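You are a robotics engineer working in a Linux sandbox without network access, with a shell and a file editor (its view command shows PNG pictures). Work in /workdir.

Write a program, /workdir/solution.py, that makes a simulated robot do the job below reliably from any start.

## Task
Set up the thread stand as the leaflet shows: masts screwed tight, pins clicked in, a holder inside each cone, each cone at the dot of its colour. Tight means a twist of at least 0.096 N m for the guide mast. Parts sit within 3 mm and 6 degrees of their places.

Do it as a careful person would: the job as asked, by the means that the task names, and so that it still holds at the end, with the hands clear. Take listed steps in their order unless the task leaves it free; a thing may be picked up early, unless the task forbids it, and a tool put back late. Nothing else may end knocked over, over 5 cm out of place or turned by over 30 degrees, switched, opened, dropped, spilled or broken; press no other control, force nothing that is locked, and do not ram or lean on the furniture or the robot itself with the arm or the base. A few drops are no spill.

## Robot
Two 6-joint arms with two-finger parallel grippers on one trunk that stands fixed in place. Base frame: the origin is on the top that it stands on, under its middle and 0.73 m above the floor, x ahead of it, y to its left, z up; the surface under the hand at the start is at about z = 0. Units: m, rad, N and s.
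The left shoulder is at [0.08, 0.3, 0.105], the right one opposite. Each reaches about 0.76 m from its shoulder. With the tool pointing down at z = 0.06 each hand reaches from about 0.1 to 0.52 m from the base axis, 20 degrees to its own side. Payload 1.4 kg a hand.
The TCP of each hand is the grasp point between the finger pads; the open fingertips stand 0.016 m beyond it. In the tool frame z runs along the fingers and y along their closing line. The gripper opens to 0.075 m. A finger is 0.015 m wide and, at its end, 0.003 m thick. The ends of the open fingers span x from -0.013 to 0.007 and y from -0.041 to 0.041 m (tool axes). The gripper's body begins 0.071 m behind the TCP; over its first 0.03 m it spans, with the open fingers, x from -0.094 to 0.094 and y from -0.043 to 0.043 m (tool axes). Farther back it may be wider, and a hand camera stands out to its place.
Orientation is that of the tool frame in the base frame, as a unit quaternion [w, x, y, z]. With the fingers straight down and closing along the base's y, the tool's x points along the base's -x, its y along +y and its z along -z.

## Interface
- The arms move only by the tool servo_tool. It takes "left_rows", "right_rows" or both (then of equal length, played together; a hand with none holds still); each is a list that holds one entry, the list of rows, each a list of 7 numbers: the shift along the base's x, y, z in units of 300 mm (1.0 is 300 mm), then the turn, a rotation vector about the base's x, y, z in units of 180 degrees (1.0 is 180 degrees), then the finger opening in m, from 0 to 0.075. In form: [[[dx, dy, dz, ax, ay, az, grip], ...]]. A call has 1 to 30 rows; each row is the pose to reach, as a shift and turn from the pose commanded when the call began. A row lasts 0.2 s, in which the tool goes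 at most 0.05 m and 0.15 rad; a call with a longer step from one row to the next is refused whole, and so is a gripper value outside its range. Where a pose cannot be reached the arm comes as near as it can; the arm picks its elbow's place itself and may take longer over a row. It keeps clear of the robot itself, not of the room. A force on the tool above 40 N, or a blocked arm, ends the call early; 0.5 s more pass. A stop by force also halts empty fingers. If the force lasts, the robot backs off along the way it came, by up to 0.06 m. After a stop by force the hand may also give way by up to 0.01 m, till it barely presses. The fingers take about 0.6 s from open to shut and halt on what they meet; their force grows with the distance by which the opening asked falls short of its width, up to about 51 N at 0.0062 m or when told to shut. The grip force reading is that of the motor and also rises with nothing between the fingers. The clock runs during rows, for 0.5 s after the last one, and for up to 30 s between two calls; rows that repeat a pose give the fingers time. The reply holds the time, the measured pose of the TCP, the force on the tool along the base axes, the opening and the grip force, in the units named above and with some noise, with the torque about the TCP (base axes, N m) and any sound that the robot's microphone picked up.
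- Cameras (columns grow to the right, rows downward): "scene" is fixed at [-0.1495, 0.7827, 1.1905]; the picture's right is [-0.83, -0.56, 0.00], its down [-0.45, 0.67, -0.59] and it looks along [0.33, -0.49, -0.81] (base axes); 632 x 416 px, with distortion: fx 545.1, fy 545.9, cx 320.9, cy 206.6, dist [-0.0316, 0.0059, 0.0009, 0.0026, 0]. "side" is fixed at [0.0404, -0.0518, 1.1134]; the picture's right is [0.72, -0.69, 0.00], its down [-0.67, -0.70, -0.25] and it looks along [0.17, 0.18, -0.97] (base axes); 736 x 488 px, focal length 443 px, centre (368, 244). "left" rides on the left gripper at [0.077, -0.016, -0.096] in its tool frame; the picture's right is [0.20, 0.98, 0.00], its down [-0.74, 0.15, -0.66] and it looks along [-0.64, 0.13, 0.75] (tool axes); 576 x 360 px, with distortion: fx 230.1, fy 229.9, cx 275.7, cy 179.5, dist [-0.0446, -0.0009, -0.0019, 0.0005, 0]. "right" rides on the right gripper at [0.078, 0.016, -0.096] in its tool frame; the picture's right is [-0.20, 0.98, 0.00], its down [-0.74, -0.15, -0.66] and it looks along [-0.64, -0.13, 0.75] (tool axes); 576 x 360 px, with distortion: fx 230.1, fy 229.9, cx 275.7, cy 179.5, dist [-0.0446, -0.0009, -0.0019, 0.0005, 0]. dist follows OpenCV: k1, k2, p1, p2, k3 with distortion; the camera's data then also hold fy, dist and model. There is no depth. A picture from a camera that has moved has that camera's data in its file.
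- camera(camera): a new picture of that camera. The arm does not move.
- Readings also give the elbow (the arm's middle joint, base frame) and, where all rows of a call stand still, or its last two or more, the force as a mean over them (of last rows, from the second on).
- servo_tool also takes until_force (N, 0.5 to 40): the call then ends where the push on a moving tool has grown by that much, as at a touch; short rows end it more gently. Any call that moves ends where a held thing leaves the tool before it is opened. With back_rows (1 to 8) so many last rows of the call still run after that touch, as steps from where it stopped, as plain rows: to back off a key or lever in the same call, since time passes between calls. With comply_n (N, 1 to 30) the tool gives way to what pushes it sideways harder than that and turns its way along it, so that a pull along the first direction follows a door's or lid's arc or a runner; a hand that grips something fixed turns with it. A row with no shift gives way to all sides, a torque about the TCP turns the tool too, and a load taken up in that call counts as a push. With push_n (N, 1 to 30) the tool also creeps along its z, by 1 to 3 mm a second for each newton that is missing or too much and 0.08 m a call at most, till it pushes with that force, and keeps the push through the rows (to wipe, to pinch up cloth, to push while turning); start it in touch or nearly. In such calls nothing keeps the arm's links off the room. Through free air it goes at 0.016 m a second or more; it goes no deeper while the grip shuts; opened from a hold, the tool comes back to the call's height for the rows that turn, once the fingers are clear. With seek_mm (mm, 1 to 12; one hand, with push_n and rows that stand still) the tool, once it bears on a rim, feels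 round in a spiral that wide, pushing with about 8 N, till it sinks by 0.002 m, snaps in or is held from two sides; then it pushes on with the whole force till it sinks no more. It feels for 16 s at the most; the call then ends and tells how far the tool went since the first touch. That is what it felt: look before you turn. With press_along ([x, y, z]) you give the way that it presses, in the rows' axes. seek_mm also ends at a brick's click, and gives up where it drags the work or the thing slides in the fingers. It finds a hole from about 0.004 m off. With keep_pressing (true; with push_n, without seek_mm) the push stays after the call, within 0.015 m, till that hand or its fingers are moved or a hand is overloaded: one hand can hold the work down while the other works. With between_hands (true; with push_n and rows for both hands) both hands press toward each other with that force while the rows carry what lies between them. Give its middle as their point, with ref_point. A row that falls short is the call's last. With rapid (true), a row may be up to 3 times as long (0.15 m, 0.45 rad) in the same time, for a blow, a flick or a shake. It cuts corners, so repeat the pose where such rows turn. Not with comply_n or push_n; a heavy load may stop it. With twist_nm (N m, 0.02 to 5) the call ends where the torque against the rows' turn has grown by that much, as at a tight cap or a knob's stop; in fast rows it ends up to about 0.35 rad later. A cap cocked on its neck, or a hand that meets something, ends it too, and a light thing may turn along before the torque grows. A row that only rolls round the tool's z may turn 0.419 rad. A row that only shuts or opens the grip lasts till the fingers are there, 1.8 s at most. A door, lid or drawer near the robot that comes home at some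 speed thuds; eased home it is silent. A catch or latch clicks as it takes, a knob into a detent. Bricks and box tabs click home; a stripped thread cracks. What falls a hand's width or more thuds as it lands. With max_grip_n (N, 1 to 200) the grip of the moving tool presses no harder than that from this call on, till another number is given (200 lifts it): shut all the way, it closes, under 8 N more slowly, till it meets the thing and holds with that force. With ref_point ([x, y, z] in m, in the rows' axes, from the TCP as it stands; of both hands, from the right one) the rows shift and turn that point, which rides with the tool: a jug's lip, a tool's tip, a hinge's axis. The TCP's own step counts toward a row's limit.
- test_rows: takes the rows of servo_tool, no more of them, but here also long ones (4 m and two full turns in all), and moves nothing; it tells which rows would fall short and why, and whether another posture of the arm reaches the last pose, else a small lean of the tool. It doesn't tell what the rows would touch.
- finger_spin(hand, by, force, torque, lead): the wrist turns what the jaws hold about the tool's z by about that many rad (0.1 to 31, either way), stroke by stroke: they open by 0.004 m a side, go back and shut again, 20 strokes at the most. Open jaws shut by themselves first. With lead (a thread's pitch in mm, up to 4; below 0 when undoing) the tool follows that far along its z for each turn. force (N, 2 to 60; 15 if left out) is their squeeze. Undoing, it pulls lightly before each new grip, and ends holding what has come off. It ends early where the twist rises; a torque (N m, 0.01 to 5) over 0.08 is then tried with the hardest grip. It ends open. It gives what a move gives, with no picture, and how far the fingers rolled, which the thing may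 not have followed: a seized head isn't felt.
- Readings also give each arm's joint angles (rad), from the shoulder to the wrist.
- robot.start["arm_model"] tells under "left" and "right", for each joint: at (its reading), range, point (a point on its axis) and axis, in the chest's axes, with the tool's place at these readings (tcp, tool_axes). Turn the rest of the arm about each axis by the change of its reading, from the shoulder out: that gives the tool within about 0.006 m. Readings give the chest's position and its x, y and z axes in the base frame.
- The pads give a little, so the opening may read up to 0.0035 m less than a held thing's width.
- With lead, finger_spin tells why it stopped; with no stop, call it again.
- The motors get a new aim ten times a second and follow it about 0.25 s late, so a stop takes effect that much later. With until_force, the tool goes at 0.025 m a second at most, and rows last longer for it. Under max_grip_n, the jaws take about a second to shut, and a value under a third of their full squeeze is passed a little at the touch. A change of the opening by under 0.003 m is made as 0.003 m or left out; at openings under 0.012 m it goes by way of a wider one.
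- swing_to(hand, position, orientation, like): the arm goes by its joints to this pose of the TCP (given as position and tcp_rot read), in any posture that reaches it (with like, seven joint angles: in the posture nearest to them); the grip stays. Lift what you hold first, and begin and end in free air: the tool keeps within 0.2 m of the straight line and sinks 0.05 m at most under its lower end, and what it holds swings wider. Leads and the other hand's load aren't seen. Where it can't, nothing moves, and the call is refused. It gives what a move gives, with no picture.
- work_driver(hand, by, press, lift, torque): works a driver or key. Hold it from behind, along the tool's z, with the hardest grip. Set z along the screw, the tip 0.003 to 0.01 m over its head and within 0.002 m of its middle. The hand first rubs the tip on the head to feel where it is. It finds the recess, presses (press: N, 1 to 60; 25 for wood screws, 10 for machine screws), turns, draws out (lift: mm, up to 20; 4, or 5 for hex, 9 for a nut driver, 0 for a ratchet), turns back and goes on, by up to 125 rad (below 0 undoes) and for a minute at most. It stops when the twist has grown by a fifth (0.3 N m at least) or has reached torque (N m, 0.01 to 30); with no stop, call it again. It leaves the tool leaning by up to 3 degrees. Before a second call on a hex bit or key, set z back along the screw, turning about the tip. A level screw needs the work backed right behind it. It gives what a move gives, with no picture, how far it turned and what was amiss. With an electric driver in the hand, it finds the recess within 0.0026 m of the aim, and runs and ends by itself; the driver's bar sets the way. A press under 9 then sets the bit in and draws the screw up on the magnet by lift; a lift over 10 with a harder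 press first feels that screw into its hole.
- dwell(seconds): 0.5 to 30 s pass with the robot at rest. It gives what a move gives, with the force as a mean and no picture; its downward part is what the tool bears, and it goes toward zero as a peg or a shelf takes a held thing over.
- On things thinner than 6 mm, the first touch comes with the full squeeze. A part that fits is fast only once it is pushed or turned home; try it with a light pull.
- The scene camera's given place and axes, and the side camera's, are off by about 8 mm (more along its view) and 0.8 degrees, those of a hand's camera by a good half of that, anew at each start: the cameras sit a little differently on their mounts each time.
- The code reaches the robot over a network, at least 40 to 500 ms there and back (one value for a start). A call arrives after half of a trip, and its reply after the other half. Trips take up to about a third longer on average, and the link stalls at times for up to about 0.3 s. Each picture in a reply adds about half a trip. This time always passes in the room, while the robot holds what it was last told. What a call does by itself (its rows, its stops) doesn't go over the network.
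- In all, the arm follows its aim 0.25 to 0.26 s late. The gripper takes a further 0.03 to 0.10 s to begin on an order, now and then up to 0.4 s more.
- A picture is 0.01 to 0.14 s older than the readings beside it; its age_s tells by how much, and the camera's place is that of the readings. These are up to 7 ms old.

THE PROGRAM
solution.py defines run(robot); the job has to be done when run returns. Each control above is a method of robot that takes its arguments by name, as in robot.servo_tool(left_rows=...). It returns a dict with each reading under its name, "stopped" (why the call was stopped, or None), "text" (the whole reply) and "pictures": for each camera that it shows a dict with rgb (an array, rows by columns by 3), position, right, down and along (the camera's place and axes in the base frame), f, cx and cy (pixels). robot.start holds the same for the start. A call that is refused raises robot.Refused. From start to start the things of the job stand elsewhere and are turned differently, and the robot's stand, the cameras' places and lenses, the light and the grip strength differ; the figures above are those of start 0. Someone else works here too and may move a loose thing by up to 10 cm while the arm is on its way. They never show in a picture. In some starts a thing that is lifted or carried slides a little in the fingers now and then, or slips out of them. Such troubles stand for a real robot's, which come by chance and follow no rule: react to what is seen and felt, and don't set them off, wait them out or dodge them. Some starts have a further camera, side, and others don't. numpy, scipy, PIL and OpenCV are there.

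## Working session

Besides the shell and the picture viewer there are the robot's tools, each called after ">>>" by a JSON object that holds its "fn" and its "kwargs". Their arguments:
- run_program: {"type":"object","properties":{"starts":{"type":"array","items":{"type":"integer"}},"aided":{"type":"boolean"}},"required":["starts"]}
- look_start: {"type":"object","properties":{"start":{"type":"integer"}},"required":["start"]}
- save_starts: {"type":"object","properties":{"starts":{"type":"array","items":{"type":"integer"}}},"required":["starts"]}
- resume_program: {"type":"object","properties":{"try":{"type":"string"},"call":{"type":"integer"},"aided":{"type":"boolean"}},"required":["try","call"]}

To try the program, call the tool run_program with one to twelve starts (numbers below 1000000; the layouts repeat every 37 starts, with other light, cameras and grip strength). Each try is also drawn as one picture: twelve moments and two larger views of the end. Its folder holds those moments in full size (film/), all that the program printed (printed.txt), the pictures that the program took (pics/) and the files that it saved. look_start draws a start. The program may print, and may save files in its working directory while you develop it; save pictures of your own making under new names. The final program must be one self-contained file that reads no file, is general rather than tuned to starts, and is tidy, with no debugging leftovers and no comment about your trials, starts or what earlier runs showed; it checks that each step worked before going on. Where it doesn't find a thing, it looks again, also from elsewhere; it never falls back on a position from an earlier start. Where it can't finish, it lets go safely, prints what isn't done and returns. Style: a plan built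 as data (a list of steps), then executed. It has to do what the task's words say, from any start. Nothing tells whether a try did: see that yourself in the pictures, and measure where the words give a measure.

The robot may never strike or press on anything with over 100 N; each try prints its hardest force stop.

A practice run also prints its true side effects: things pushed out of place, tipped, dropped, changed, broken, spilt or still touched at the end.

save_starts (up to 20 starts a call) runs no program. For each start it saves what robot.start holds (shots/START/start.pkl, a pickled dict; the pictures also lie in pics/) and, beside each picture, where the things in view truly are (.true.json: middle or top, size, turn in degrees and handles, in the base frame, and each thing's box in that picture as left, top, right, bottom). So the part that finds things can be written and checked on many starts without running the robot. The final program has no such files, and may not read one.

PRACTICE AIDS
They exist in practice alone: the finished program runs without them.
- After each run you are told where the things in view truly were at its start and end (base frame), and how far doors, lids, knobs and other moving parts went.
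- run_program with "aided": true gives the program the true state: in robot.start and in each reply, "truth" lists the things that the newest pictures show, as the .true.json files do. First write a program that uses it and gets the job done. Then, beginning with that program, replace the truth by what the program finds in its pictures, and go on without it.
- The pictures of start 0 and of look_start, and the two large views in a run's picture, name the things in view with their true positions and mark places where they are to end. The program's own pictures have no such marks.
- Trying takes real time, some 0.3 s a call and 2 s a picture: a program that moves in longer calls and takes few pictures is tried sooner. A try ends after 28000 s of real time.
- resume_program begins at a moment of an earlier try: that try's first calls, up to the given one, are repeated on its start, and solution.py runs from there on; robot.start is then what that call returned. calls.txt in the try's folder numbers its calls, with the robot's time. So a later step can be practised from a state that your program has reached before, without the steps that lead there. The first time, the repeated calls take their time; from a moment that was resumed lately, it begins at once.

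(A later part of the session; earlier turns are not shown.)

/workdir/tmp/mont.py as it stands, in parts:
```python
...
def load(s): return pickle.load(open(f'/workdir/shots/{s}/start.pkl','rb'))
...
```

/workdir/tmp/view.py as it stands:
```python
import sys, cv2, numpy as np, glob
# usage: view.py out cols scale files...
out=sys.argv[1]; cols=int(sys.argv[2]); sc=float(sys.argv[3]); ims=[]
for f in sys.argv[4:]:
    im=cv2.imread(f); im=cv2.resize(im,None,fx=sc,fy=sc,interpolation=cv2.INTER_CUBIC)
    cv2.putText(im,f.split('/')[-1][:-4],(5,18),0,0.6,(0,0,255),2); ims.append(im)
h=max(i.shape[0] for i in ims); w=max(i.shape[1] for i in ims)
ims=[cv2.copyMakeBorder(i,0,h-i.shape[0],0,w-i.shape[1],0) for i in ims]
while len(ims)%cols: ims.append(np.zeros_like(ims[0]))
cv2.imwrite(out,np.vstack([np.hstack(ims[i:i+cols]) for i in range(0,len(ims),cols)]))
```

View /workdir/tmp/m.png

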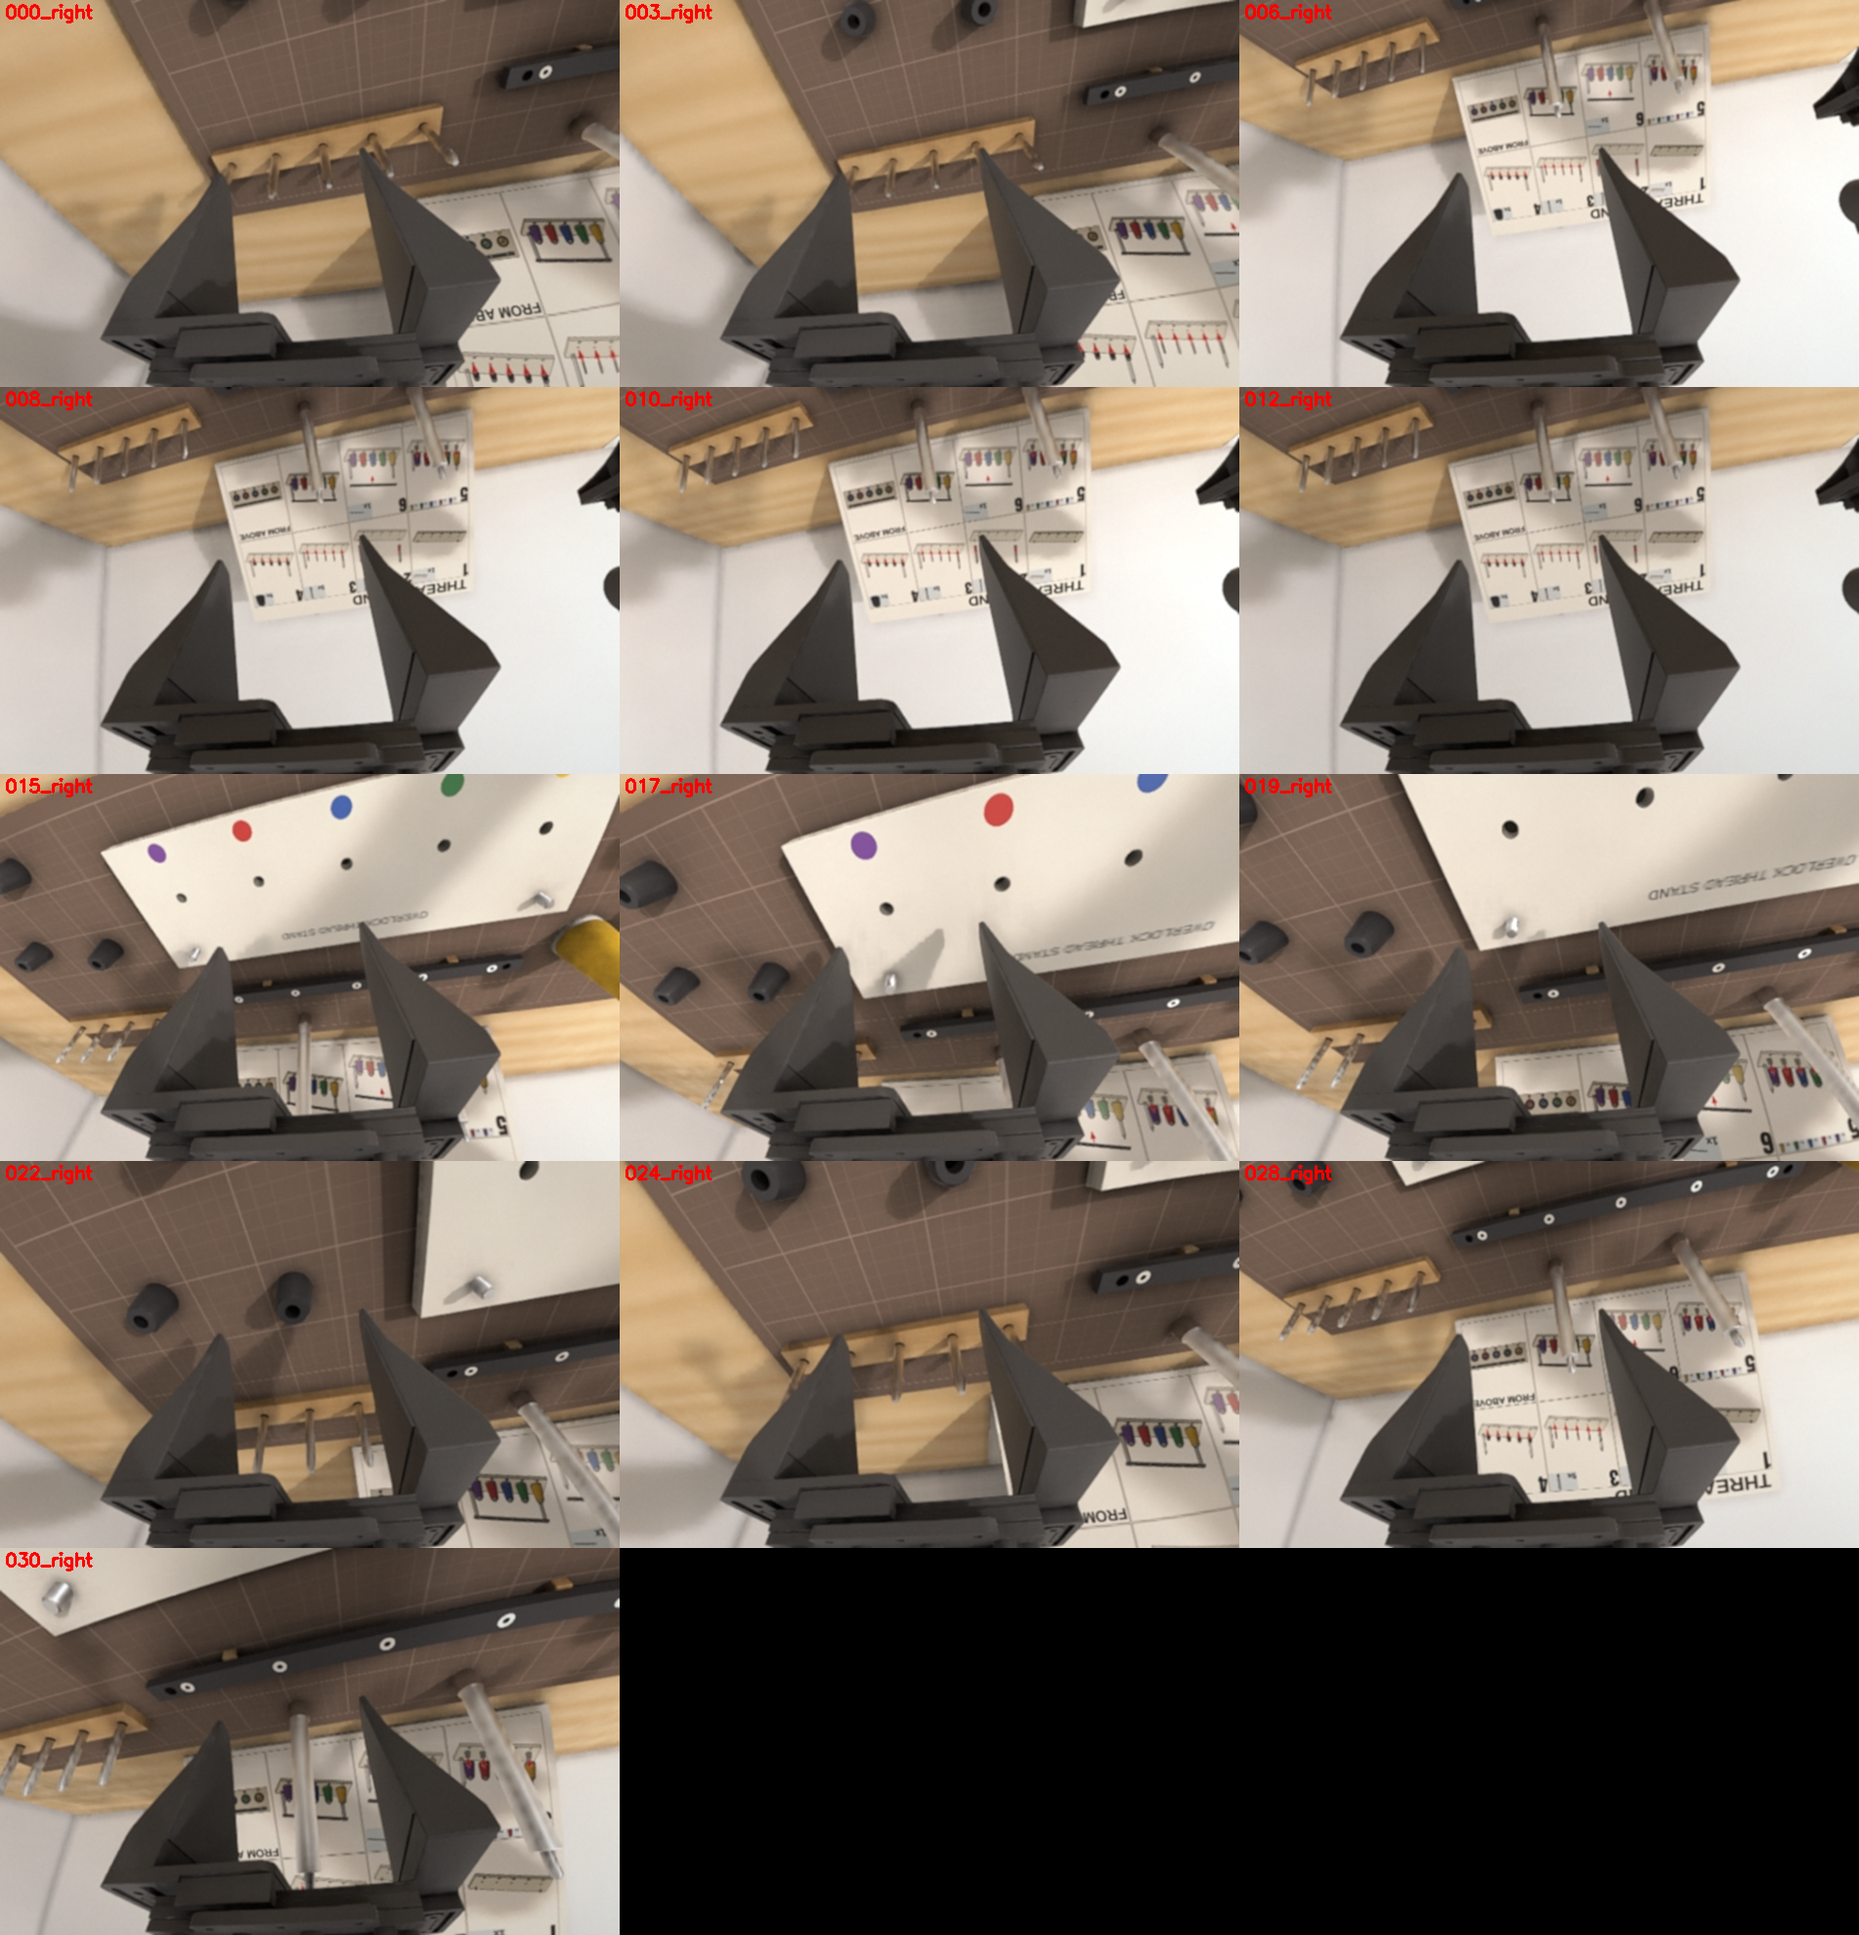

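```bash
cd /workdir; python3 - <<'E'
import pickle, numpy as np
L=pickle.load(open('runs/003_start12/log.pkl','rb'))
r=L[5]
print(r['text'], r['taken'])
print({k:v for k,v in r['pictures']['right'].items() if k!='rgb'})
t=r['truth']
print(type(t), len(t))
for x in (t if isinstance(t,list) else t.items()): print(x)
E
cat runs/003_start12/pics/015_right.json
```

```text
taken 
{'position': array([0.2098, 0.0177, 0.2196]), 'right': array([ 0.1921,  0.9814, -0.0076]), 'down': array([ 0.7437, -0.1405,  0.6536]), 'along': array([ 0.6404, -0.1312, -0.7568]), 'f': 230.1, 'cx': 275.7, 'cy': 179.5, 'fy': 229.9, 'dist': array([-0.0446, -0.0009, -0.0019,  0.0005,  0.    ]), 'model': 'radial', 'age_s': 0.037}
<class 'list'> 16
{'name': 'thread stand base', 'centre': [0.29, 0.04, 0.025], 'size': [0.36, 0.12, 0.032], 'yaw': -90.0, 'tilt': 0, 'foot_top_z': [0.009, 0.041]}
{'name': 'cone holder', 'centre': [0.117, -0.201, 0.014], 'size': [0.026, 0.026, 0.028], 'yaw': -143.0, 'tilt': 0, 'foot_top_z': [0.0, 0.028]}
{'name': 'thread cone', 'centre': [0.396, 0.262, 0.052], 'size': [0.048, 0.048, 0.085], 'yaw': -15.0, 'tilt': 0, 'foot_top_z': [0.009, 0.094]}
{'name': 'cone holder', 'centre': [0.226, -0.25, 0.023], 'size': [0.026, 0.026, 0.028], 'yaw': -1.0, 'tilt': 0, 'foot_top_z': [0.009, 0.037]}
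{'name': 'thread cone', 'centre': [0.291, 0.422, 0.052], 'size': [0.048, 0.048, 0.085], 'yaw': 86.0, 'tilt': 0, 'foot_top_z': [0.009, 0.094]}
{'name': 'cone holder', 'centre': [0.133, -0.389, 0.014], 'size': [0.026, 0.026, 0.028], 'yaw': 141.0, 'tilt': 0, 'foot_top_z': [0.0, 0.028]}
{'name': 'thread cone', 'centre': [0.269, 0.325, 0.052], 'size': [0.048, 0.048, 0.085], 'yaw': -27.0, 'tilt': 0, 'foot_top_z': [0.009, 0.094]}
{'name': 'cone holder', 'centre': [0.322, -0.217, 0.023], 'size': [0.026, 0.026, 0.028], 'yaw': -171.0, 'tilt': 0, 'foot_top_z': [0.009, 0.037]}
{'name': 'thread cone', 'centre': [0.417, 0.428, 0.052], 'size': [0.048, 0.048, 0.085], 'yaw': -114.0, 'tilt': 0, 'foot_top_z': [0.009, 0.094]}
{'name': 'cone holder', 'centre': [0.308, -0.31, 0.023], 'size': [0.026, 0.026, 0.028], 'yaw': -3.0, 'tilt': 0, 'foot_top_z': [0.009, 0.037]}
{'name': 'thread cone', 'centre': [0.35, 0.355, 0.052], 'size': [0.048, 0.048, 0.085], 'yaw': -90.0, 'tilt': 0, 'foot_top_z': [0.009, 0.094]}
{'name': 'thread guide bar', 'centre': [0.41, 0.04, 0.021], 'size': [0.33, 0.016, 0.008], 'yaw': -90.0, 'tilt': 0, 'foot_top_z': [0.017, 0.025]}
{'name': 'spool pin', 'centre': [0.44, -0.185, 0.043], 'size': [0.008, 0.008, 0.068], 'yaw': -90.0, 'tilt': 0, 'foot_top_z': [0.009, 0.077]}
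{'name': 'spool pin', 'centre': [0.44, -0.23, 0.043], 'size': [0.008, 0.008, 0.068], 'yaw': -90.0, 'tilt': 0, 'foot_top_z': [0.009, 0.077]}
{'name': 'spool pin', 'centre': [0.44, -0.275, 0.043], 'size': [0.008, 0.008, 0.068], 'yaw': -90.0, 'tilt': 0, 'foot_top_z': [0.009, 0.077]}
{'name': 'spool pin', 'centre': [0.44, -0.32, 0.043], 'size': [0.008, 0.008, 0.068], 'yaw': -90.0, 'tilt': 0, 'foot_top_z': [0.009, 0.077]}
{"position": [0.2098, 0.0177, 0.2196], "right": [0.1921, 0.9814, -0.0076], "down": [0.7437, -0.1405, 0.6536], "along": [0.6404, -0.1312, -0.7568], "f": 230.1, "cx": 275.7, "cy": 179.5, "fy": 229.9, "dist": [-0.0446, -0.0009, -0.0019, 0.0005, 0], "model": "radial", "age_s": 0.037}
```

```bash
cd /workdir; python3 - <<'E'
import pickle, numpy as np
from scipy.spatial.transform import Rotation as Rot
np.set_printoptions(precision=4,suppress=True,linewidth=200)
for s in [0,1,3,8,12]:
    d=pickle.load(open(f'shots/{s}/start.pkl','rb'))
    for h in ['left','right']:
        m=d['arm_model'][h]; P=np.array(m['point']); A=np.array(m['axis']); q=np.array(m['at']); T=np.array(m['tcp']); R=np.array(m['tool_axes']).T
        q0=np.array([0,0,0,np.pi/2,np.pi/2,np.pi/2,0])
        for i in range(7):
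            if i==2: continue
            r=Rot.from_rotvec(A[i]/np.linalg.norm(A[i])*(q0[i]-q[i])).as_matrix()
            P[i+1:]=(P[i+1:]-P[i])@r.T+P[i]; A[i+1:]=A[i+1:]@r.T; T=r@(T-P[i])+P[i]; R=r@R
        if s in(0,8): print(s,h,'\n',np.hstack([P,A]),T,R.ravel())
        else: print(s,h,T,R.ravel())
        p=d['pictures'][h]; qq=d[h+'_tcp_rot']; Rt=Rot.from_quat([*qq[1:],qq[0]]).as_matrix()
        print('   cam',Rt.T@(p['position']-d[h+'_position']),(Rt.T@np.array([p['right'],p['down'],p['along']]).T).T.ravel(),p['f'],p['cx'],p['cy'],p.get('dist'))
E
```

```text
0 left 
 [[ 0.06    0.3    -0.0409  0.      0.     -1.    ]
 [ 0.08    0.3     0.      0.      1.      0.    ]
 [ 0.08    0.3     0.      0.      0.      0.    ]
 [ 0.08    0.3     0.264   0.      1.      0.    ]
 [ 0.325   0.3     0.324   0.      1.     -0.    ]
 [ 0.3645  0.2999  0.25    1.     -0.      0.0001]
 [ 0.3249  0.3     0.2148 -0.0001  0.      1.    ]] [0.2809 0.3    0.0838] [-1.      0.0001  0.0001  0.0001  1.     -0.     -0.0001 -0.     -1.    ]
   cam [ 0.0778 -0.0164 -0.0958] [ 0.2031  0.9792  0.0017 -0.7394  0.1546 -0.6554 -0.642   0.132   0.7553] 230.1 275.7 179.5 [-0.0446 -0.0009 -0.0019  0.0005  0.    ]
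0 right 
 [[ 0.06   -0.3    -0.0409  0.      0.      1.    ]
 [ 0.08   -0.3     0.     -0.      1.      0.    ]
 [ 0.08   -0.3     0.      0.      0.      0.    ]
 [ 0.08   -0.3     0.264  -0.      1.     -0.    ]
 [ 0.325  -0.2999  0.324  -0.      1.     -0.    ]
 [ 0.3646 -0.2999  0.25   -1.     -0.     -0.    ]
 [ 0.325  -0.3     0.2147 -0.0001 -0.     -1.    ]] [ 0.281  -0.2999  0.0837] [-1.     -0.0002 -0.0001 -0.0001  1.     -0.      0.      0.     -1.    ]
   cam [ 0.0782  0.0157 -0.0968] [-0.2017  0.9794  0.0015 -0.7387 -0.1511 -0.6568 -0.6431 -0.1336  0.7541] 230.1 275.7 179.5 [-0.0446 -0.0009 -0.0019  0.0005  0.    ]
1 left [0.281  0.3    0.0837] [-1.     -0.     -0.0001 -0.      1.      0.      0.0001 -0.     -1.    ]
   cam [ 0.0785 -0.017  -0.097 ] [ 0.2009  0.9795 -0.0001 -0.7387  0.1514 -0.6569 -0.6435  0.1321  0.754 ] 230.1 275.7 179.5 [-0.0446 -0.0009 -0.0019  0.0005  0.    ]
1 right [ 0.281  -0.3     0.0838] [-1.      0.0001 -0.      0.0001  1.      0.0001  0.      0.     -1.    ]
   cam [ 0.0779  0.0158 -0.0968] [-0.2047  0.9788 -0.0022 -0.7375 -0.1557 -0.6572 -0.6435 -0.1329  0.7538] 230.1 275.7 179.5 [-0.0446 -0.0009 -0.0019  0.0005  0.    ]
3 left [0.281  0.3    0.0838] [-1.     -0.     -0.     -0.      1.     -0.0001 -0.0001 -0.     -1.    ]
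   cam [ 0.078  -0.0157 -0.0967] [ 0.2039  0.9791 -0.0012 -0.7386  0.1531 -0.6565 -0.6426  0.1348  0.7544] 230.1 275.7 179.5 [-0.0446 -0.0009 -0.0019  0.0005  0.    ]
3 right [ 0.281  -0.3     0.0838] [-1.      0.0001  0.      0.0002  1.      0.      0.      0.0001 -1.    ]
   cam [ 0.0786  0.0166 -0.0966] [-0.2024  0.9792 -0.0011 -0.7387 -0.1534 -0.6564 -0.643  -0.132   0.7544] 230.1 275.7 179.5 [-0.0446 -0.0009 -0.0019  0.0005  0.    ]
8 left 
 [[ 0.06    0.3    -0.0409  0.      0.     -1.    ]
 [ 0.08    0.2999  0.     -0.      1.      0.    ]
 [ 0.08    0.2999  0.      0.      0.      0.    ]
 [ 0.08    0.2999  0.264  -0.      1.      0.    ]
 [ 0.325   0.2999  0.324  -0.      1.      0.    ]
 [ 0.3645  0.3     0.2501  1.      0.      0.    ]
 [ 0.325   0.3     0.2147 -0.      0.0001  1.0001]] [0.281  0.3    0.0837] [-1.     -0.      0.     -0.      1.     -0.0001  0.0001 -0.0001 -1.0001]
   cam [ 0.0781 -0.0157 -0.0967] [ 0.2035  0.9791 -0.0004 -0.7386  0.153  -0.6565 -0.6427  0.1339  0.7543] 230.1 275.7 179.5 [-0.0446 -0.0009 -0.0019  0.0005  0.    ]
8 right 
 [[ 0.06   -0.3    -0.0409  0.      0.      1.    ]
 [ 0.08   -0.3     0.     -0.0001  1.      0.    ]
 [ 0.08   -0.3     0.      0.      0.      0.    ]
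 [ 0.0799 -0.2999  0.2641 -0.0001  1.     -0.    ]
 [ 0.325  -0.3     0.3241 -0.0001  1.      0.    ]
 [ 0.3645 -0.3     0.2501 -1.     -0.0001 -0.0001]
 [ 0.325  -0.3     0.2147  0.0001  0.0001 -1.    ]] [ 0.281  -0.3     0.0838] [-1.     -0.      0.0001 -0.      1.      0.0001 -0.0002  0.     -1.    ]
   cam [ 0.0787  0.0165 -0.0971] [-0.2032  0.9791  0.0003 -0.7395 -0.1533 -0.6555 -0.6418 -0.1335  0.7552] 230.1 275.7 179.5 [-0.0446 -0.0009 -0.0019  0.0005  0.    ]
12 left [0.281  0.3    0.0837] [-1.     -0.0002  0.0001 -0.0001  1.     -0.     -0.0002  0.     -1.    ]
   cam [ 0.078  -0.0168 -0.0969] [ 0.2019  0.9794  0.0004 -0.7389  0.1526 -0.6563 -0.6429  0.1323  0.7545] 230.1 275.7 179.5 [-0.0446 -0.0009 -0.0019  0.0005  0.    ]
12 right [ 0.281  -0.3     0.0838] [-1.     -0.      0.      0.      1.      0.0001  0.      0.0001 -1.    ]
   cam [ 0.0778  0.0161 -0.097 ] [-0.2028  0.9793  0.0003 -0.7389 -0.1528 -0.6561 -0.6424 -0.1333  0.7547] 230.1 275.7 179.5 [-0.0446 -0.0009 -0.0019  0.0005  0.    ]
```

```bash
cd /workdir
cat > tmp/kin.py <<'E'
import numpy as np, pickle, time, cv2
from scipy.spatial.transform import Rotation as Rot
DOWN=np.array([[-1,0,0],[0,1,0],[0,0,-1.]])
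def q2R(q): return Rot.from_quat([q[1],q[2],q[3],q[0]]).as_matrix()
def Rz(a): c,s=np.cos(a),np.sin(a); return np.array([[c,-s,0],[s,c,0],[0,0,1.]])
def Ry(a): c,s=np.cos(a),np.sin(a); return np.array([[c,0,s],[0,1,0],[-s,0,c]])
def Rx(a): c,s=np.cos(a),np.sin(a); return np.array([[1,0,0],[0,c,-s],[0,s,c]])
rad=np.radians
def rv(R): return Rot.from_matrix(R).as_rotvec()
def ex(v): return Rot.from_rotvec(v).as_matrix()
SIDE={'left':1,'right':-1}
L1=0.264; L2=np.hypot(.245,.06); A2=np.arctan2(.06,.245); L3=0.074; WT=np.array([0.044,0,0.1662])
# q = yaw, shoulder, elbow, pitch, tilt, roll  (own convention, same for both arms)
LO=np.array([-2.5,-1.53,0.035,-1.536,-1.53,-2.059]); HI=np.array([2.5,2.05,3.05,1.536,1.53,2.059])
def own(h,j):
    s=SIDE[h]; return np.array([-s*j[0],j[1],j[3],j[4],s*(j[5]-np.pi/2),s*j[6]])
def chain(h,q):
    o=np.array([.06,.3*SIDE[h],.105]); R1=Rz(q[0]); p2=o+R1@[.02,0,0]
    R2=R1@Ry(q[1]); p3=p2+R2@[0,0,L1]
    R3=R2@Ry(q[2]-np.pi/2); p4=p3+R3@[.245,0,.06]
    R4=R3@Ry(q[3]-np.pi/2); w=p4+R4@[0,0,-L3]
    R5=R4@Rx(q[4]); R=R5@Rz(q[5])@DOWN
    return [o,p2,p3,p4,w,w],[np.array([0,0,1.]),R1[:,1],R1[:,1],R1[:,1],R4[:,0],R5[:,2]],w+R@WT,R
def fk(h,q): return chain(h,q)[2:]
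def ik(h,p,R):
    w=np.array(p)-R@WT-[.06,.3*SIDE[h],.105]; q0=np.arctan2(w[1],w[0])
    M=Rz(-q0)@R@DOWN
    q4=-np.arcsin(np.clip(M[1,2],-1,1)); t=np.arctan2(M[0,2],M[2,2]); q5=np.arctan2(M[1,0],M[1,1])
    x=np.hypot(w[0],w[1])-.02+L3*np.sin(t); z=w[2]+L3*np.cos(t); d=np.hypot(x,z)
    c=(d*d-L1*L1-L2*L2)/(2*L1*L2)
    if abs(c)>1: return None
    e=np.arccos(c); q1=np.arctan2(x,z)-np.arctan2(L2*np.sin(e),L1+L2*np.cos(e)); q2=e+A2
    return np.array([q0,q1,q2,t+np.pi-q1-q2,q4,q5])
def margin(q): return -9 if q is None else float(np.minimum(q-LO,HI-q).min())
def tool(h,p,lean=0,yaw=0):
    """tool leaning outward (deg) in the arm's plane, yaw relative to radial"""
    a=np.arctan2(p[1]-.3*SIDE[h],p[0]-.06)
    return Rz(a)@Ry(-rad(lean))@Rz(rad(yaw))@DOWN
class X:
    def __init__(s,robot):
        s.r=robot; s.last=robot.start; s.g={h:robot.start[h+'_grip_width'] for h in SIDE}; s.log=[]; s.moves=[]
        s.cmd={h:s.pose(h) for h in SIDE}
    def pose(s,h): return np.array(s.last[h+'_position']),q2R(s.last[h+'_tcp_rot'])
    def q(s,h): return own(h,s.last[h+'_joint angles'])
    def rows(s,h,poses,g=None,**kw):
        if g is not None: s.g[h]=g
        for i in range(0,len(poses),30):
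            p0,R0=s.cmd[h]; part=poses[i:i+30]
            rows=[[float(v) for v in (*((p-p0)/.3),*(rv(R@R0.T)/np.pi),s.g[h])] for p,R in part]
            s.last=s.r.servo_tool(**{h+'_rows':[rows]},**kw); s.cmd[h]=part[-1]
            s.moves.append((h,s.cmd[h],{k:v for k,v in s.last.items() if k not in('pictures',)}))
            if s.last['stopped'] or 'out of reach' in s.last['text']:
                print('!!',s.last['stopped'],[l for l in s.last['text'].split('\n') if 'reach' in l]); s.cmd[h]=s.pose(h); break
        return s.last
    def goq(s,h,q,g=None,hold=0,**kw):
        q0=ik(h,*s.cmd[h]); n=1
        while True:
            P=[fk(h,q0+(q-q0)*k/n) for k in range(n+1)]
            if all(np.linalg.norm(a[0]-b[0])<.04 and np.linalg.norm(rv(a[1]@b[1].T))<.13 for a,b in zip(P,P[1:])): break
            n+=1
        return s.rows(h,P[1:]+[P[-1]]*hold,g,**kw)
    def go(s,h,p,R,g=None,**kw):
        q=ik(h,p,R)
        if margin(q)<0.0: print('skip',h,p,q); return None
        return s.goq(h,q,g,**kw)
    def line(s,h,p,R,g=None,step=.03,hold=0,**kw):
        p0,R0=s.cmd[h]; d=np.array(p)-p0; v=rv(R@R0.T); n=int(max(1,np.ceil(np.linalg.norm(d)/step),np.ceil(np.linalg.norm(v)/.12)))
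        P=[(p0+d*k/n,ex(v*k/n)@R0) for k in range(1,n+1)]
        return s.rows(h,P+[P[-1]]*hold,g,**kw)
    def pic(s,c,tag=''):
        r=s.r.camera(camera=c); r['tag']=tag; r['cam']=c; r['read']={k:v for k,v in s.last.items() if k not in('pictures','truth')}; r['cmd']=dict(s.cmd); s.log.append(r); return r
    def save(s): pickle.dump(s.log,open('log.pkl','wb')); pickle.dump(s.moves,open('moves.pkl','wb'))
E
python3 - <<'E'
import sys; sys.path.insert(0,'/workdir/tmp')
from kin import *
np.set_printoptions(precision=4,suppress=True,linewidth=200)
for s in [0,3,8]:
    d=pickle.load(open(f'/workdir/shots/{s}/start.pkl','rb'))
    for h in SIDE:
        q=own(h,d[h+'_joint angles']); p,R=fk(h,q); print(h,q,p-d[h+'_position'],rv(R@q2R(d[h+'_tcp_rot']).T),ik(h,p,R)-q)
for lean in [0,10,20,30,45,60]:
  for yaw in [0,90]:
    print(lean,yaw,end=': ')
    for r in [.05,.1,.15,.2,.25,.3,.35,.4,.45,.5,.55,.6,.65]:
        zs=[z for z in np.arange(0,.5,.005) if margin(ik('left',[.06+r,.3,z],tool('left',[.06+r,.3,z],lean,yaw)))>0.02]
        print(f'{r}:{min(zs):.2f}-{max(zs):.3f}' if zs else f'{r}:-',end=' ')
    print()
E
```

```text
left [-0.009   0.436   1.307   1.415  -0.0118  0.016 ] [0.0001 0.0003 0.    ] [0.0004 0.0006 0.0011] [ 0. -0.  0.  0.  0. -0.]
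right [ 0.009   0.443   1.285   1.426   0.0138 -0.014 ] [0.     0.0002 0.0002] [-0.0003 -0.0014  0.0009] [-0. -0.  0.  0. -0.  0.]
left [-0.007   0.44    1.316   1.395  -0.0108  0.016 ] [0.0002 0.0001 0.0005] [-0.0007 -0.0005  0.0031] [ 0.  0. -0.  0.  0. -0.]
right [-1.025   0.03    1.798   1.323  -0.0102  1.012 ] [ 0.0001 -0.0001 -0.0004] [ 0.0007 -0.0004  0.001 ] [ 0.  0.  0. -0. -0.  0.]
left [ 1.091   0.386   1.421   1.342   0.0092 -1.075 ] [-0.0004 -0.0002 -0.0002] [-0.0002  0.0016 -0.    ] [-0. -0.  0. -0. -0.  0.]
right [ 0.01    0.454   1.283   1.426   0.0108 -0.012 ] [ 0.0001  0.0002 -0.0004] [ 0.0006  0.0015 -0.0001] [ 0. -0.  0. -0.  0. -0.]
0 0: 0.05:0.00-0.105 0.1:0.00-0.140 0.15:0.00-0.160 0.2:0.00-0.170 0.25:0.00-0.170 0.3:0.00-0.160 0.35:0.00-0.140 0.4:0.00-0.105 0.45:0.00-0.045 0.5:- 0.55:- 0.6:- 0.65:- 
0 90: 0.05:0.00-0.080 0.1:0.00-0.120 0.15:0.00-0.150 0.2:0.00-0.165 0.25:0.00-0.170 0.3:0.00-0.170 0.35:0.00-0.160 0.4:0.00-0.135 0.45:0.00-0.100 0.5:0.00-0.030 0.55:- 0.6:- 0.65:- 
10 0: 0.05:0.00-0.115 0.1:0.00-0.160 0.15:0.00-0.190 0.2:0.00-0.205 0.25:0.00-0.210 0.3:0.00-0.205 0.35:0.00-0.195 0.4:0.00-0.165 0.45:0.00-0.125 0.5:0.00-0.045 0.55:- 0.6:- 0.65:- 
10 90: 0.05:0.00-0.075 0.1:0.00-0.135 0.15:0.00-0.175 0.2:0.00-0.200 0.25:0.00-0.215 0.3:0.00-0.220 0.35:0.00-0.215 0.4:0.00-0.195 0.45:0.00-0.170 0.5:0.00-0.120 0.55:0.00-0.030 0.6:- 0.65:- 
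20 0: 0.05:0.00-0.125 0.1:0.00-0.185 0.15:0.00-0.220 0.2:0.00-0.240 0.25:0.00-0.255 0.3:0.00-0.255 0.35:0.00-0.245 0.4:0.00-0.225 0.45:0.00-0.190 0.5:0.00-0.135 0.55:0.00-0.025 0.6:- 0.65:- 
20 90: 0.05:0.00-0.050 0.1:0.00-0.145 0.15:0.00-0.205 0.2:0.00-0.240 0.25:0.00-0.260 0.3:0.00-0.270 0.35:0.00-0.265 0.4:0.00-0.255 0.45:0.00-0.235 0.5:0.00-0.195 0.55:0.00-0.130 0.6:0.00-0.005 0.65:- 
30 0: 0.05:0.03-0.140 0.1:0.00-0.215 0.15:0.00-0.260 0.2:0.00-0.285 0.25:0.00-0.295 0.3:0.00-0.300 0.35:0.00-0.295 0.4:0.00-0.280 0.45:0.00-0.250 0.5:0.00-0.200 0.55:0.00-0.130 0.6:0.00-0.010 0.65:- 
30 90: 0.05:0.00-0.035 0.1:0.00-0.125 0.15:0.00-0.240 0.2:0.00-0.285 0.25:0.00-0.310 0.3:0.00-0.320 0.35:0.00-0.320 0.4:0.00-0.310 0.45:0.00-0.295 0.5:0.00-0.260 0.55:0.00-0.205 0.6:0.00-0.125 0.65:- 
45 0: 0.05:- 0.1:0.07-0.280 0.15:0.00-0.325 0.2:0.00-0.355 0.25:0.00-0.370 0.3:0.00-0.375 0.35:0.00-0.370 0.4:0.00-0.355 0.45:0.00-0.330 0.5:0.00-0.290 0.55:0.00-0.240 0.6:0.00-0.170 0.65:0.00-0.060 
45 90: 0.05:- 0.1:0.00-0.050 0.15:0.01-0.270 0.2:0.02-0.360 0.25:0.00-0.390 0.3:0.00-0.400 0.35:0.00-0.400 0.4:0.00-0.395 0.45:0.00-0.375 0.5:0.00-0.345 0.55:0.00-0.300 0.6:0.00-0.245 0.65:0.00-0.165 
60 0: 0.05:- 0.1:- 0.15:0.11-0.405 0.2:0.04-0.430 0.25:0.03-0.445 0.3:0.00-0.445 0.35:0.00-0.440 0.4:0.00-0.425 0.45:0.00-0.400 0.5:0.00-0.370 0.55:0.00-0.330 0.6:0.00-0.280 0.65:0.00-0.210 
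60 90: 0.05:- 0.1:0.00-0.055 0.15:0.04-0.190 0.2:0.07-0.440 0.25:0.07-0.470 0.3:0.03-0.480 0.35:0.00-0.480 0.4:0.00-0.465 0.45:0.00-0.445 0.5:0.00-0.420 0.55:0.00-0.385 0.6:0.00-0.340 0.65:0.00-0.275 
```

```bash
cd /workdir; cat tmp/kin.py > solution.py; cat >> solution.py <<'E'
def campose(robot,h):
    d=robot.start; p=d['pictures'][h]; Rt=q2R(d[h+'_tcp_rot'])
    return Rt.T@(p['position']-d[h+'_position']),Rt.T@np.array([p['right'],p['down'],p['along']]).T
def run(robot):
    x=X(robot); rng=np.random.default_rng(1)
    b=[t for t in robot.start['truth'] if t['name']=='thread stand base'][0]['centre']
    F=np.array([[b[0]+dx,b[1]+dy,.029] for dx in(-.045,-.013) for dy in(-.13,-.065,0,.065,.13)])
    for h in ('right','left'):
        ct,Rc=campose(robot,h); Q=[]
        while len(Q)<26:
            p=np.array([rng.uniform(.2,.385),b[1]+rng.uniform(-.15,.15),rng.uniform(.075,.24)])
            if abs(p[1])>.13 and p[1]*SIDE[h]<0: continue
            if p[1]>b[1]+.08 and p[2]<.13: continue
            R=Rx(rad(rng.uniform(-12,12)))@tool(h,p,rng.uniform(-20,25),rng.uniform(-100,100)); q=ik(h,p,R)
            if margin(q)<.04: continue
            c=p+R@ct; u=(F-c)@(R@Rc); uv=u[:,:2]/u[:,2:]*230+[276,180]
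            ok=(u[:,2]>0)&(uv[:,0]>15)&(uv[:,0]<560)&(uv[:,1]>10)&((uv[:,1]<135)|((uv[:,1]<200)&(abs(uv[:,0]-276)>140)))
            if ok.sum()>=8: Q.append(q)
        q0=x.q(h); x.line(h,x.pose(h)[0]+[-.03,0,.05],tool(h,x.pose(h)[0],12)); cur=x.q(h); qh=cur
        while Q:
            i=int(np.argmin([np.abs((q-cur)*[2,2,2,1,1,.5]).sum() for q in Q])); cur=Q.pop(i)
            x.goq(h,cur,hold=1); x.pic(h,'cal')
        p=np.array([.3,b[1]+.05*SIDE[h],.21]); x.go(h,p,tool(h,p,20))
        if h=='right':
            for p,l,yw in (([.50,b[1]-.11,.24],32,-25),([.50,b[1]-.03,.255],38,-30),([.47,b[1]+.06,.255],38,-25)):
                if x.go(h,p,tool(h,p,l,yw)): x.pic(h,'leaflet')
            p=np.array([.3,b[1]+.05*SIDE[h],.21]); x.go(h,p,tool(h,p,20))
            p=np.array([.29,b[1]-.06,.1]); R=tool(h,p); x.go(h,p,R)
            for ax in range(3):
                for st in [1]*8+[-1]*12+[1]*4:
                    p=p.copy(); p[ax]+=st*.001; x.line(h,p,R)
            p=np.array([.3,b[1]+.05*SIDE[h],.21]); x.go(h,p,tool(h,p,20))
        x.goq(h,qh)
    x.save()
E
```

```text
(no output)
```

>>> {"fn": "run_program", "kwargs": {"starts": [12,49,13], "aided": true}}

```text
start 12: the program ran to its end; ended at 182 s after 185 calls; force stops 0; side effects: none; picture: runs/004_start12/film.png
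truly, at the start (base frame, m): thread stand base middle [0.29, 0.04, 0.025], turned -90.0 degrees; cone holder middle [0.117, -0.201, 0.014], turned -143.0 degrees; thread cone middle [0.396, 0.262, 0.052], turned -15.0 degrees; cone holder middle [0.226, -0.25, 0.023], turned -1.0 degrees; thread cone middle [0.291, 0.422, 0.052], turned 86.0 degrees; cone holder middle [0.133, -0.389, 0.014], turned 141.0 degrees; thread cone middle [0.269, 0.325, 0.052], turned -27.0 degrees; cone holder middle [0.322, -0.217, 0.023], turned -171.0 degrees; thread cone middle [0.417, 0.428, 0.052], turned -114.0 degrees; cone holder middle [0.308, -0.31, 0.023], turned -3.0 degrees; thread cone middle [0.35, 0.355, 0.052], turned -90.0 degrees; thread guide bar middle [0.41, 0.04, 0.021], turned -90.0 degrees; spool pin middle [0.44, -0.185, 0.043], turned -90.0 degrees; spool pin middle [0.44, -0.23, 0.043], turned -90.0 degrees; spool pin middle [0.44, -0.275, 0.043], turned -90.0 degrees; spool pin middle [0.44, -0.32, 0.043], turned -90.0 degrees
truly, at the end (base frame, m): thread stand base middle [0.29, 0.04, 0.025], turned -90.0 degrees; cone holder middle [0.117, -0.201, 0.014], turned -143.0 degrees; thread cone middle [0.396, 0.262, 0.052], turned -15.0 degrees; cone holder middle [0.226, -0.25, 0.023], turned -1.0 degrees; thread cone middle [0.291, 0.422, 0.052], turned 86.0 degrees; cone holder middle [0.133, -0.389, 0.014], turned 141.0 degrees; thread cone middle [0.269, 0.325, 0.052], turned -27.0 degrees; cone holder middle [0.322, -0.217, 0.023], turned -171.0 degrees; thread cone middle [0.417, 0.428, 0.052], turned -114.0 degrees; cone holder middle [0.308, -0.31, 0.023], turned -3.0 degrees; thread cone middle [0.35, 0.355, 0.052], turned -90.0 degrees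; thread guide bar middle [0.41, 0.04, 0.021], turned -90.0 degrees; spool pin middle [0.44, -0.185, 0.043], turned -90.0 degrees; spool pin middle [0.44, -0.23, 0.043], turned -90.0 degrees; spool pin middle [0.44, -0.275, 0.043], turned -90.0 degrees; spool pin middle [0.44, -0.32, 0.043], turned -90.0 degrees
skip right [0.5, -0.07, 0.24] None
skip right [0.5, 0.010000000000000002, 0.255] None
skip right [0.47, 0.1, 0.255] None

start 49: the program ran to its end; ended at 153 s after 185 calls; force stops 0; side effects: none; picture: runs/004_start49/film.png
truly, at the start (base frame, m): thread stand base middle [0.29, 0.04, 0.025], turned -90.0 degrees; cone holder middle [0.117, -0.201, 0.014], turned -143.0 degrees; thread cone middle [0.395, 0.262, 0.052], turned -17.0 degrees; cone holder middle [0.226, -0.25, 0.023], turned -1.0 degrees; thread cone middle [0.291, 0.422, 0.052], turned 86.0 degrees; cone holder middle [0.133, -0.389, 0.014], turned 141.0 degrees; thread cone middle [0.269, 0.325, 0.052], turned -27.0 degrees; cone holder middle [0.322, -0.217, 0.023], turned -171.0 degrees; thread cone middle [0.417, 0.428, 0.052], turned -114.0 degrees; cone holder middle [0.308, -0.31, 0.023], turned -3.0 degrees; thread cone middle [0.35, 0.355, 0.052], turned -90.0 degrees; thread guide bar middle [0.41, 0.04, 0.021], turned -90.0 degrees; spool pin middle [0.44, -0.185, 0.043], turned -90.0 degrees; spool pin middle [0.44, -0.23, 0.043], turned -90.0 degrees; spool pin middle [0.44, -0.275, 0.043], turned -90.0 degrees; spool pin middle [0.44, -0.32, 0.043], turned -90.0 degrees
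truly, at the end (base frame, m): thread stand base middle [0.29, 0.04, 0.025], turned -90.0 degrees; cone holder middle [0.117, -0.201, 0.014], turned -143.0 degrees; thread cone middle [0.395, 0.262, 0.052], turned -17.0 degrees; cone holder middle [0.226, -0.25, 0.023], turned -1.0 degrees; thread cone middle [0.291, 0.422, 0.052], turned 86.0 degrees; cone holder middle [0.133, -0.389, 0.014], turned 141.0 degrees; thread cone middle [0.269, 0.325, 0.052], turned -27.0 degrees; cone holder middle [0.322, -0.217, 0.023], turned -171.0 degrees; thread cone middle [0.417, 0.428, 0.052], turned -114.0 degrees; cone holder middle [0.308, -0.31, 0.023], turned -3.0 degrees; thread cone middle [0.35, 0.355, 0.052], turned -90.0 degrees; thread guide bar middle [0.41, 0.04, 0.021], turned -90.0 degrees; spool pin middle [0.44, -0.185, 0.043], turned -90.0 degrees; spool pin middle [0.44, -0.23, 0.043], turned -90.0 degrees; spool pin middle [0.44, -0.275, 0.043], turned -90.0 degrees; spool pin middle [0.44, -0.32, 0.043], turned -90.0 degrees
skip right [0.5, -0.07, 0.24] None
skip right [0.5, 0.010000000000000002, 0.255] None
skip right [0.47, 0.1, 0.255] None

start 13: the program ran to its end; ended at 173 s after 185 calls; force stops 0; side effects: none; picture: runs/004_start13/film.png
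truly, at the start (base frame, m): thread stand base middle [0.29, 0.09, 0.025], turned -90.0 degrees; cone holder middle [0.255, -0.165, 0.023], turned -173.0 degrees; thread cone middle [0.514, 0.374, 0.052], turned 93.0 degrees; cone holder middle [0.104, -0.131, 0.014], turned -89.0 degrees; thread cone middle [0.224, 0.438, 0.052], turned -92.0 degrees; cone holder middle [0.192, -0.283, 0.023], turned -11.0 degrees; thread cone middle [0.269, 0.325, 0.052], turned 127.0 degrees; cone holder middle [0.319, -0.177, 0.023], turned 103.0 degrees; thread cone middle [0.501, 0.501, 0.052], turned -137.0 degrees; cone holder middle [0.347, -0.233, 0.023], turned 146.0 degrees; thread cone middle [0.35, 0.405, 0.052], turned -90.0 degrees; thread guide bar middle [0.41, 0.09, 0.021], turned -90.0 degrees; spool pin middle [0.44, -0.135, 0.043], turned -90.0 degrees; spool pin middle [0.44, -0.18, 0.043], turned -90.0 degrees; spool pin middle [0.44, -0.225, 0.043], turned -90.0 degrees; spool pin middle [0.44, -0.27, 0.043], turned -90.0 degrees
truly, at the end (base frame, m): thread stand base middle [0.29, 0.09, 0.025], turned -90.0 degrees; cone holder middle [0.255, -0.165, 0.023], turned -173.0 degrees; thread cone middle [0.514, 0.374, 0.052], turned 93.0 degrees; cone holder middle [0.104, -0.131, 0.014], turned -89.0 degrees; thread cone middle [0.224, 0.438, 0.052], turned -92.0 degrees; cone holder middle [0.192, -0.283, 0.023], turned -11.0 degrees; thread cone middle [0.269, 0.325, 0.052], turned 127.0 degrees; cone holder middle [0.319, -0.177, 0.023], turned 103.0 degrees; thread cone middle [0.501, 0.501, 0.052], turned -137.0 degrees; cone holder middle [0.347, -0.233, 0.023], turned 146.0 degrees; thread cone middle [0.35, 0.405, 0.052], turned -90.0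 degrees; thread guide bar middle [0.41, 0.09, 0.021], turned -90.0 degrees; spool pin middle [0.44, -0.135, 0.043], turned -90.0 degrees; spool pin middle [0.44, -0.18, 0.043], turned -90.0 degrees; spool pin middle [0.44, -0.225, 0.043], turned -90.0 degrees; spool pin middle [0.44, -0.27, 0.043], turned -90.0 degrees
skip right [0.5, -0.020000000000000004, 0.24] None
skip right [0.5, 0.06, 0.255] None
skip right [0.47, 0.15, 0.255] None
```

```bash
cd /workdir; cat > tmp/cal0.py <<'E'
import sys; sys.path.insert(0,'/workdir/tmp')
from kin import *
from scipy.optimize import least_squares
np.set_printoptions(precision=4,suppress=True,linewidth=200)
def K_of(p): return np.array([[p['f'],0,p['cx']],[0,p.get('fy',p['f']),p['cy']],[0,0,1.]]),np.array(p.get('dist',[0]*5),float)
def Rc_of(p):
    u,_,v=np.linalg.svd(np.array([p['right'],p['down'],p['along']]).T); return u@v
def proj(p,P,c=None,R=None):
    c=p['position'] if c is None else c; R=Rc_of(p) if R is None else R
    K,d=K_of(p); u=(np.atleast_2d(P)-c)@R
    return cv2.projectPoints(u,np.zeros(3),np.zeros(3),K,d)[0][:,0]
def rays(p,uv,R=None):
    R=Rc_of(p) if R is None else R
    K,d=K_of(p); n=cv2.undistortPoints(np.array(uv,float).reshape(-1,1,2),K,d)[:,0]
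    return np.c_[n,np.ones(len(n))]@R.T
def onz(p,uv,z,c=None,R=None):
    c=p['position'] if c is None else c; r=rays(p,uv,R); return c+r*((z-c[2])/r[:,2])[:,None]
def blobs(rgb):
    g=rgb.min(2).astype(np.float32); bg=cv2.morphologyEx(g,cv2.MORPH_CLOSE,cv2.getStructuringElement(cv2.MORPH_ELLIPSE,(41,41)))
    m=((g<bg*.62)&(bg>90)).astype(np.uint8); n,lab,st,ce=cv2.connectedComponentsWithStats(m); out=[]
    for i in range(1,n):
        x,y,w,h,a=st[i]
        if a<10 or a>1500 or x==0 or y==0 or x+w>=rgb.shape[1] or y+h>=rgb.shape[0]: continue
        ys,xs=np.nonzero(lab[y:y+h,x:x+w]==i); C=np.cov(xs,ys)+np.eye(2)/12; e=np.linalg.eigvalsh(C)
        if a/(4*np.pi*np.sqrt(e.prod()))<.9 or e[1]/e[0]>9: continue
        out.append((*ce[i],a,*np.median(rgb[y+ys,x+xs],0)))
    return np.array(out).reshape(-1,6)
if __name__=='__main__':
    L=pickle.load(open('runs/004_start12/log.pkl','rb'))
    for r in L[3:6]+L[30:32]:
        p=r['pictures'][r['cam']]; B=blobs(p['rgb']); P=onz(p,B[:,:2],.029)
        print(np.c_[P[:,:2]*1000,B[:,2:]].round(0)[np.argsort(P[:,0])])
E
python3 tmp/cal0.py; python3 tmp/view.py tmp/m.png 4 0.8 $(ls runs/004_start12/pics/*right.png | sed -n '2~2p' | head -12)
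```

```text
[[ 238.   42.  299.   66.   90.  153.]
 [ 239.  -27.  255.  184.   63.   58.]
 [ 241.  -94.  186.  118.   76.  138.]
 [ 275.  113.   94.   52.   48.   42.]
 [ 275.   43.   79.   74.   69.   62.]
 [ 276.  -26.   66.   94.   87.   79.]
 [ 277.  -93.   50.  103.   96.   87.]
 [ 638. -136.   61.   82.   75.   64.]
 [ 639. -116.   68.   88.   76.   60.]
 [1071.  343.   28.  102.   83.   78.]
 [1080.  381.   21.   92.   84.   83.]]
[[239. 112. 295.  58.  95.  60.]
 [240.  41. 282.  63.  86. 146.]
 [242. -27. 257. 174.  59.  54.]
 [243. -94. 210. 111.  72. 131.]
 [277. 186.  71.  59.  53.  46.]
 [278. 113.  73.  43.  39.  33.]
 [278.  43.  70.  68.  62.  55.]
 [279. -26.  57.  93.  85.  77.]
 [280. -93.  49. 101.  94.  85.]
 [615.  62.  55. 140.  97.  87.]
 [631. 100.  42. 105. 114.  92.]]
[[ 239.  187.  256.  192.  153.   58.]
 [ 240.  113.  284.   62.  101.   65.]
 [ 241.   41.  260.   66.   90.  153.]
 [ 242.  -28.  233.  183.   61.   56.]
 [ 242.  -97.  179.  117.   76.  139.]
 [ 278.  187.   73.   66.   59.   51.]
 [ 278.  114.   74.   53.   49.   42.]
 [ 279.   42.   68.   64.   58.   50.]
 [ 279.  -95.   43.  106.   98.   88.]
 [ 279.  -27.   56.   74.   68.   62.]
 [ 617.   64.   57.  146.  100.   91.]
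 [ 658. -115.   55.   82.   71.   57.]]
[[    237.     158.     169.     241.     185.      67.]
 [    239.      92.     185.      85.     135.      82.]
 [    242.      23.     195.      58.      74.     120.]
 [    244.     -48.     214.     153.      54.      47.]
 [    274.     159.      51.      59.      51.      42.]
 [    276.      93.      57.      76.      66.      53.]
 [    279.      24.      58.      91.      82.      68.]
 [    283.     -48.      62.      52.      46.      38.]
 [    286.    -121.      62.      55.      48.      40.]
 [    290.     400.     114.      59.      52.      43.]
 [    398.     443.      54.      76.      65.      54.]
 [    482.     536.      31.      93.      80.      68.]
 [    514.    -344.     366.      80.      62.      49.]
 [    616.      38.      63.     167.     114.      98.]
 [    625.      74.      56.     132.     136.     106.]
 [    630.      92.      63.     180.     152.     102.]
 [    694.    -252.      59.      80.      65.      64.]
 [   1762.    -619.      30.     146.      92.      78.]
 [   1817.    -584.      26.     128.      78.      66.]
 [ 299841. -138642.     161.      53.      48.      43.]]
[[ 237.  160.  228.  236.  181.   64.]
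 [ 239.   94.  240.   82.  132.   79.]
 [ 241.   25.  230.   55.   71.  115.]
 [ 244.  -47.  223.  148.   51.   45.]
 [ 246. -121.  187.   95.   60.  100.]
 [ 274.  161.   65.   56.   47.   38.]
 [ 277.   94.   68.   70.   60.   50.]
 [ 279.   25.   64.   84.   74.   62.]
 [ 283.  -47.   65.   60.   54.   44.]
 [ 286. -121.   57.   60.   53.   43.]
 [ 352.  278.  770.   80.   60.   48.]
 [ 408.  461.   77.   68.   56.   46.]
 [ 453.  487. 1161.  135.   48.   40.]
 [ 625.   38.   66.  162.  108.   93.]
 [ 640.   92.   74.  174.  144.   98.]
 [2528. -981.   30.  143.   88.   75.]
 [2632. -940.   29.  138.   83.   70.]]
```

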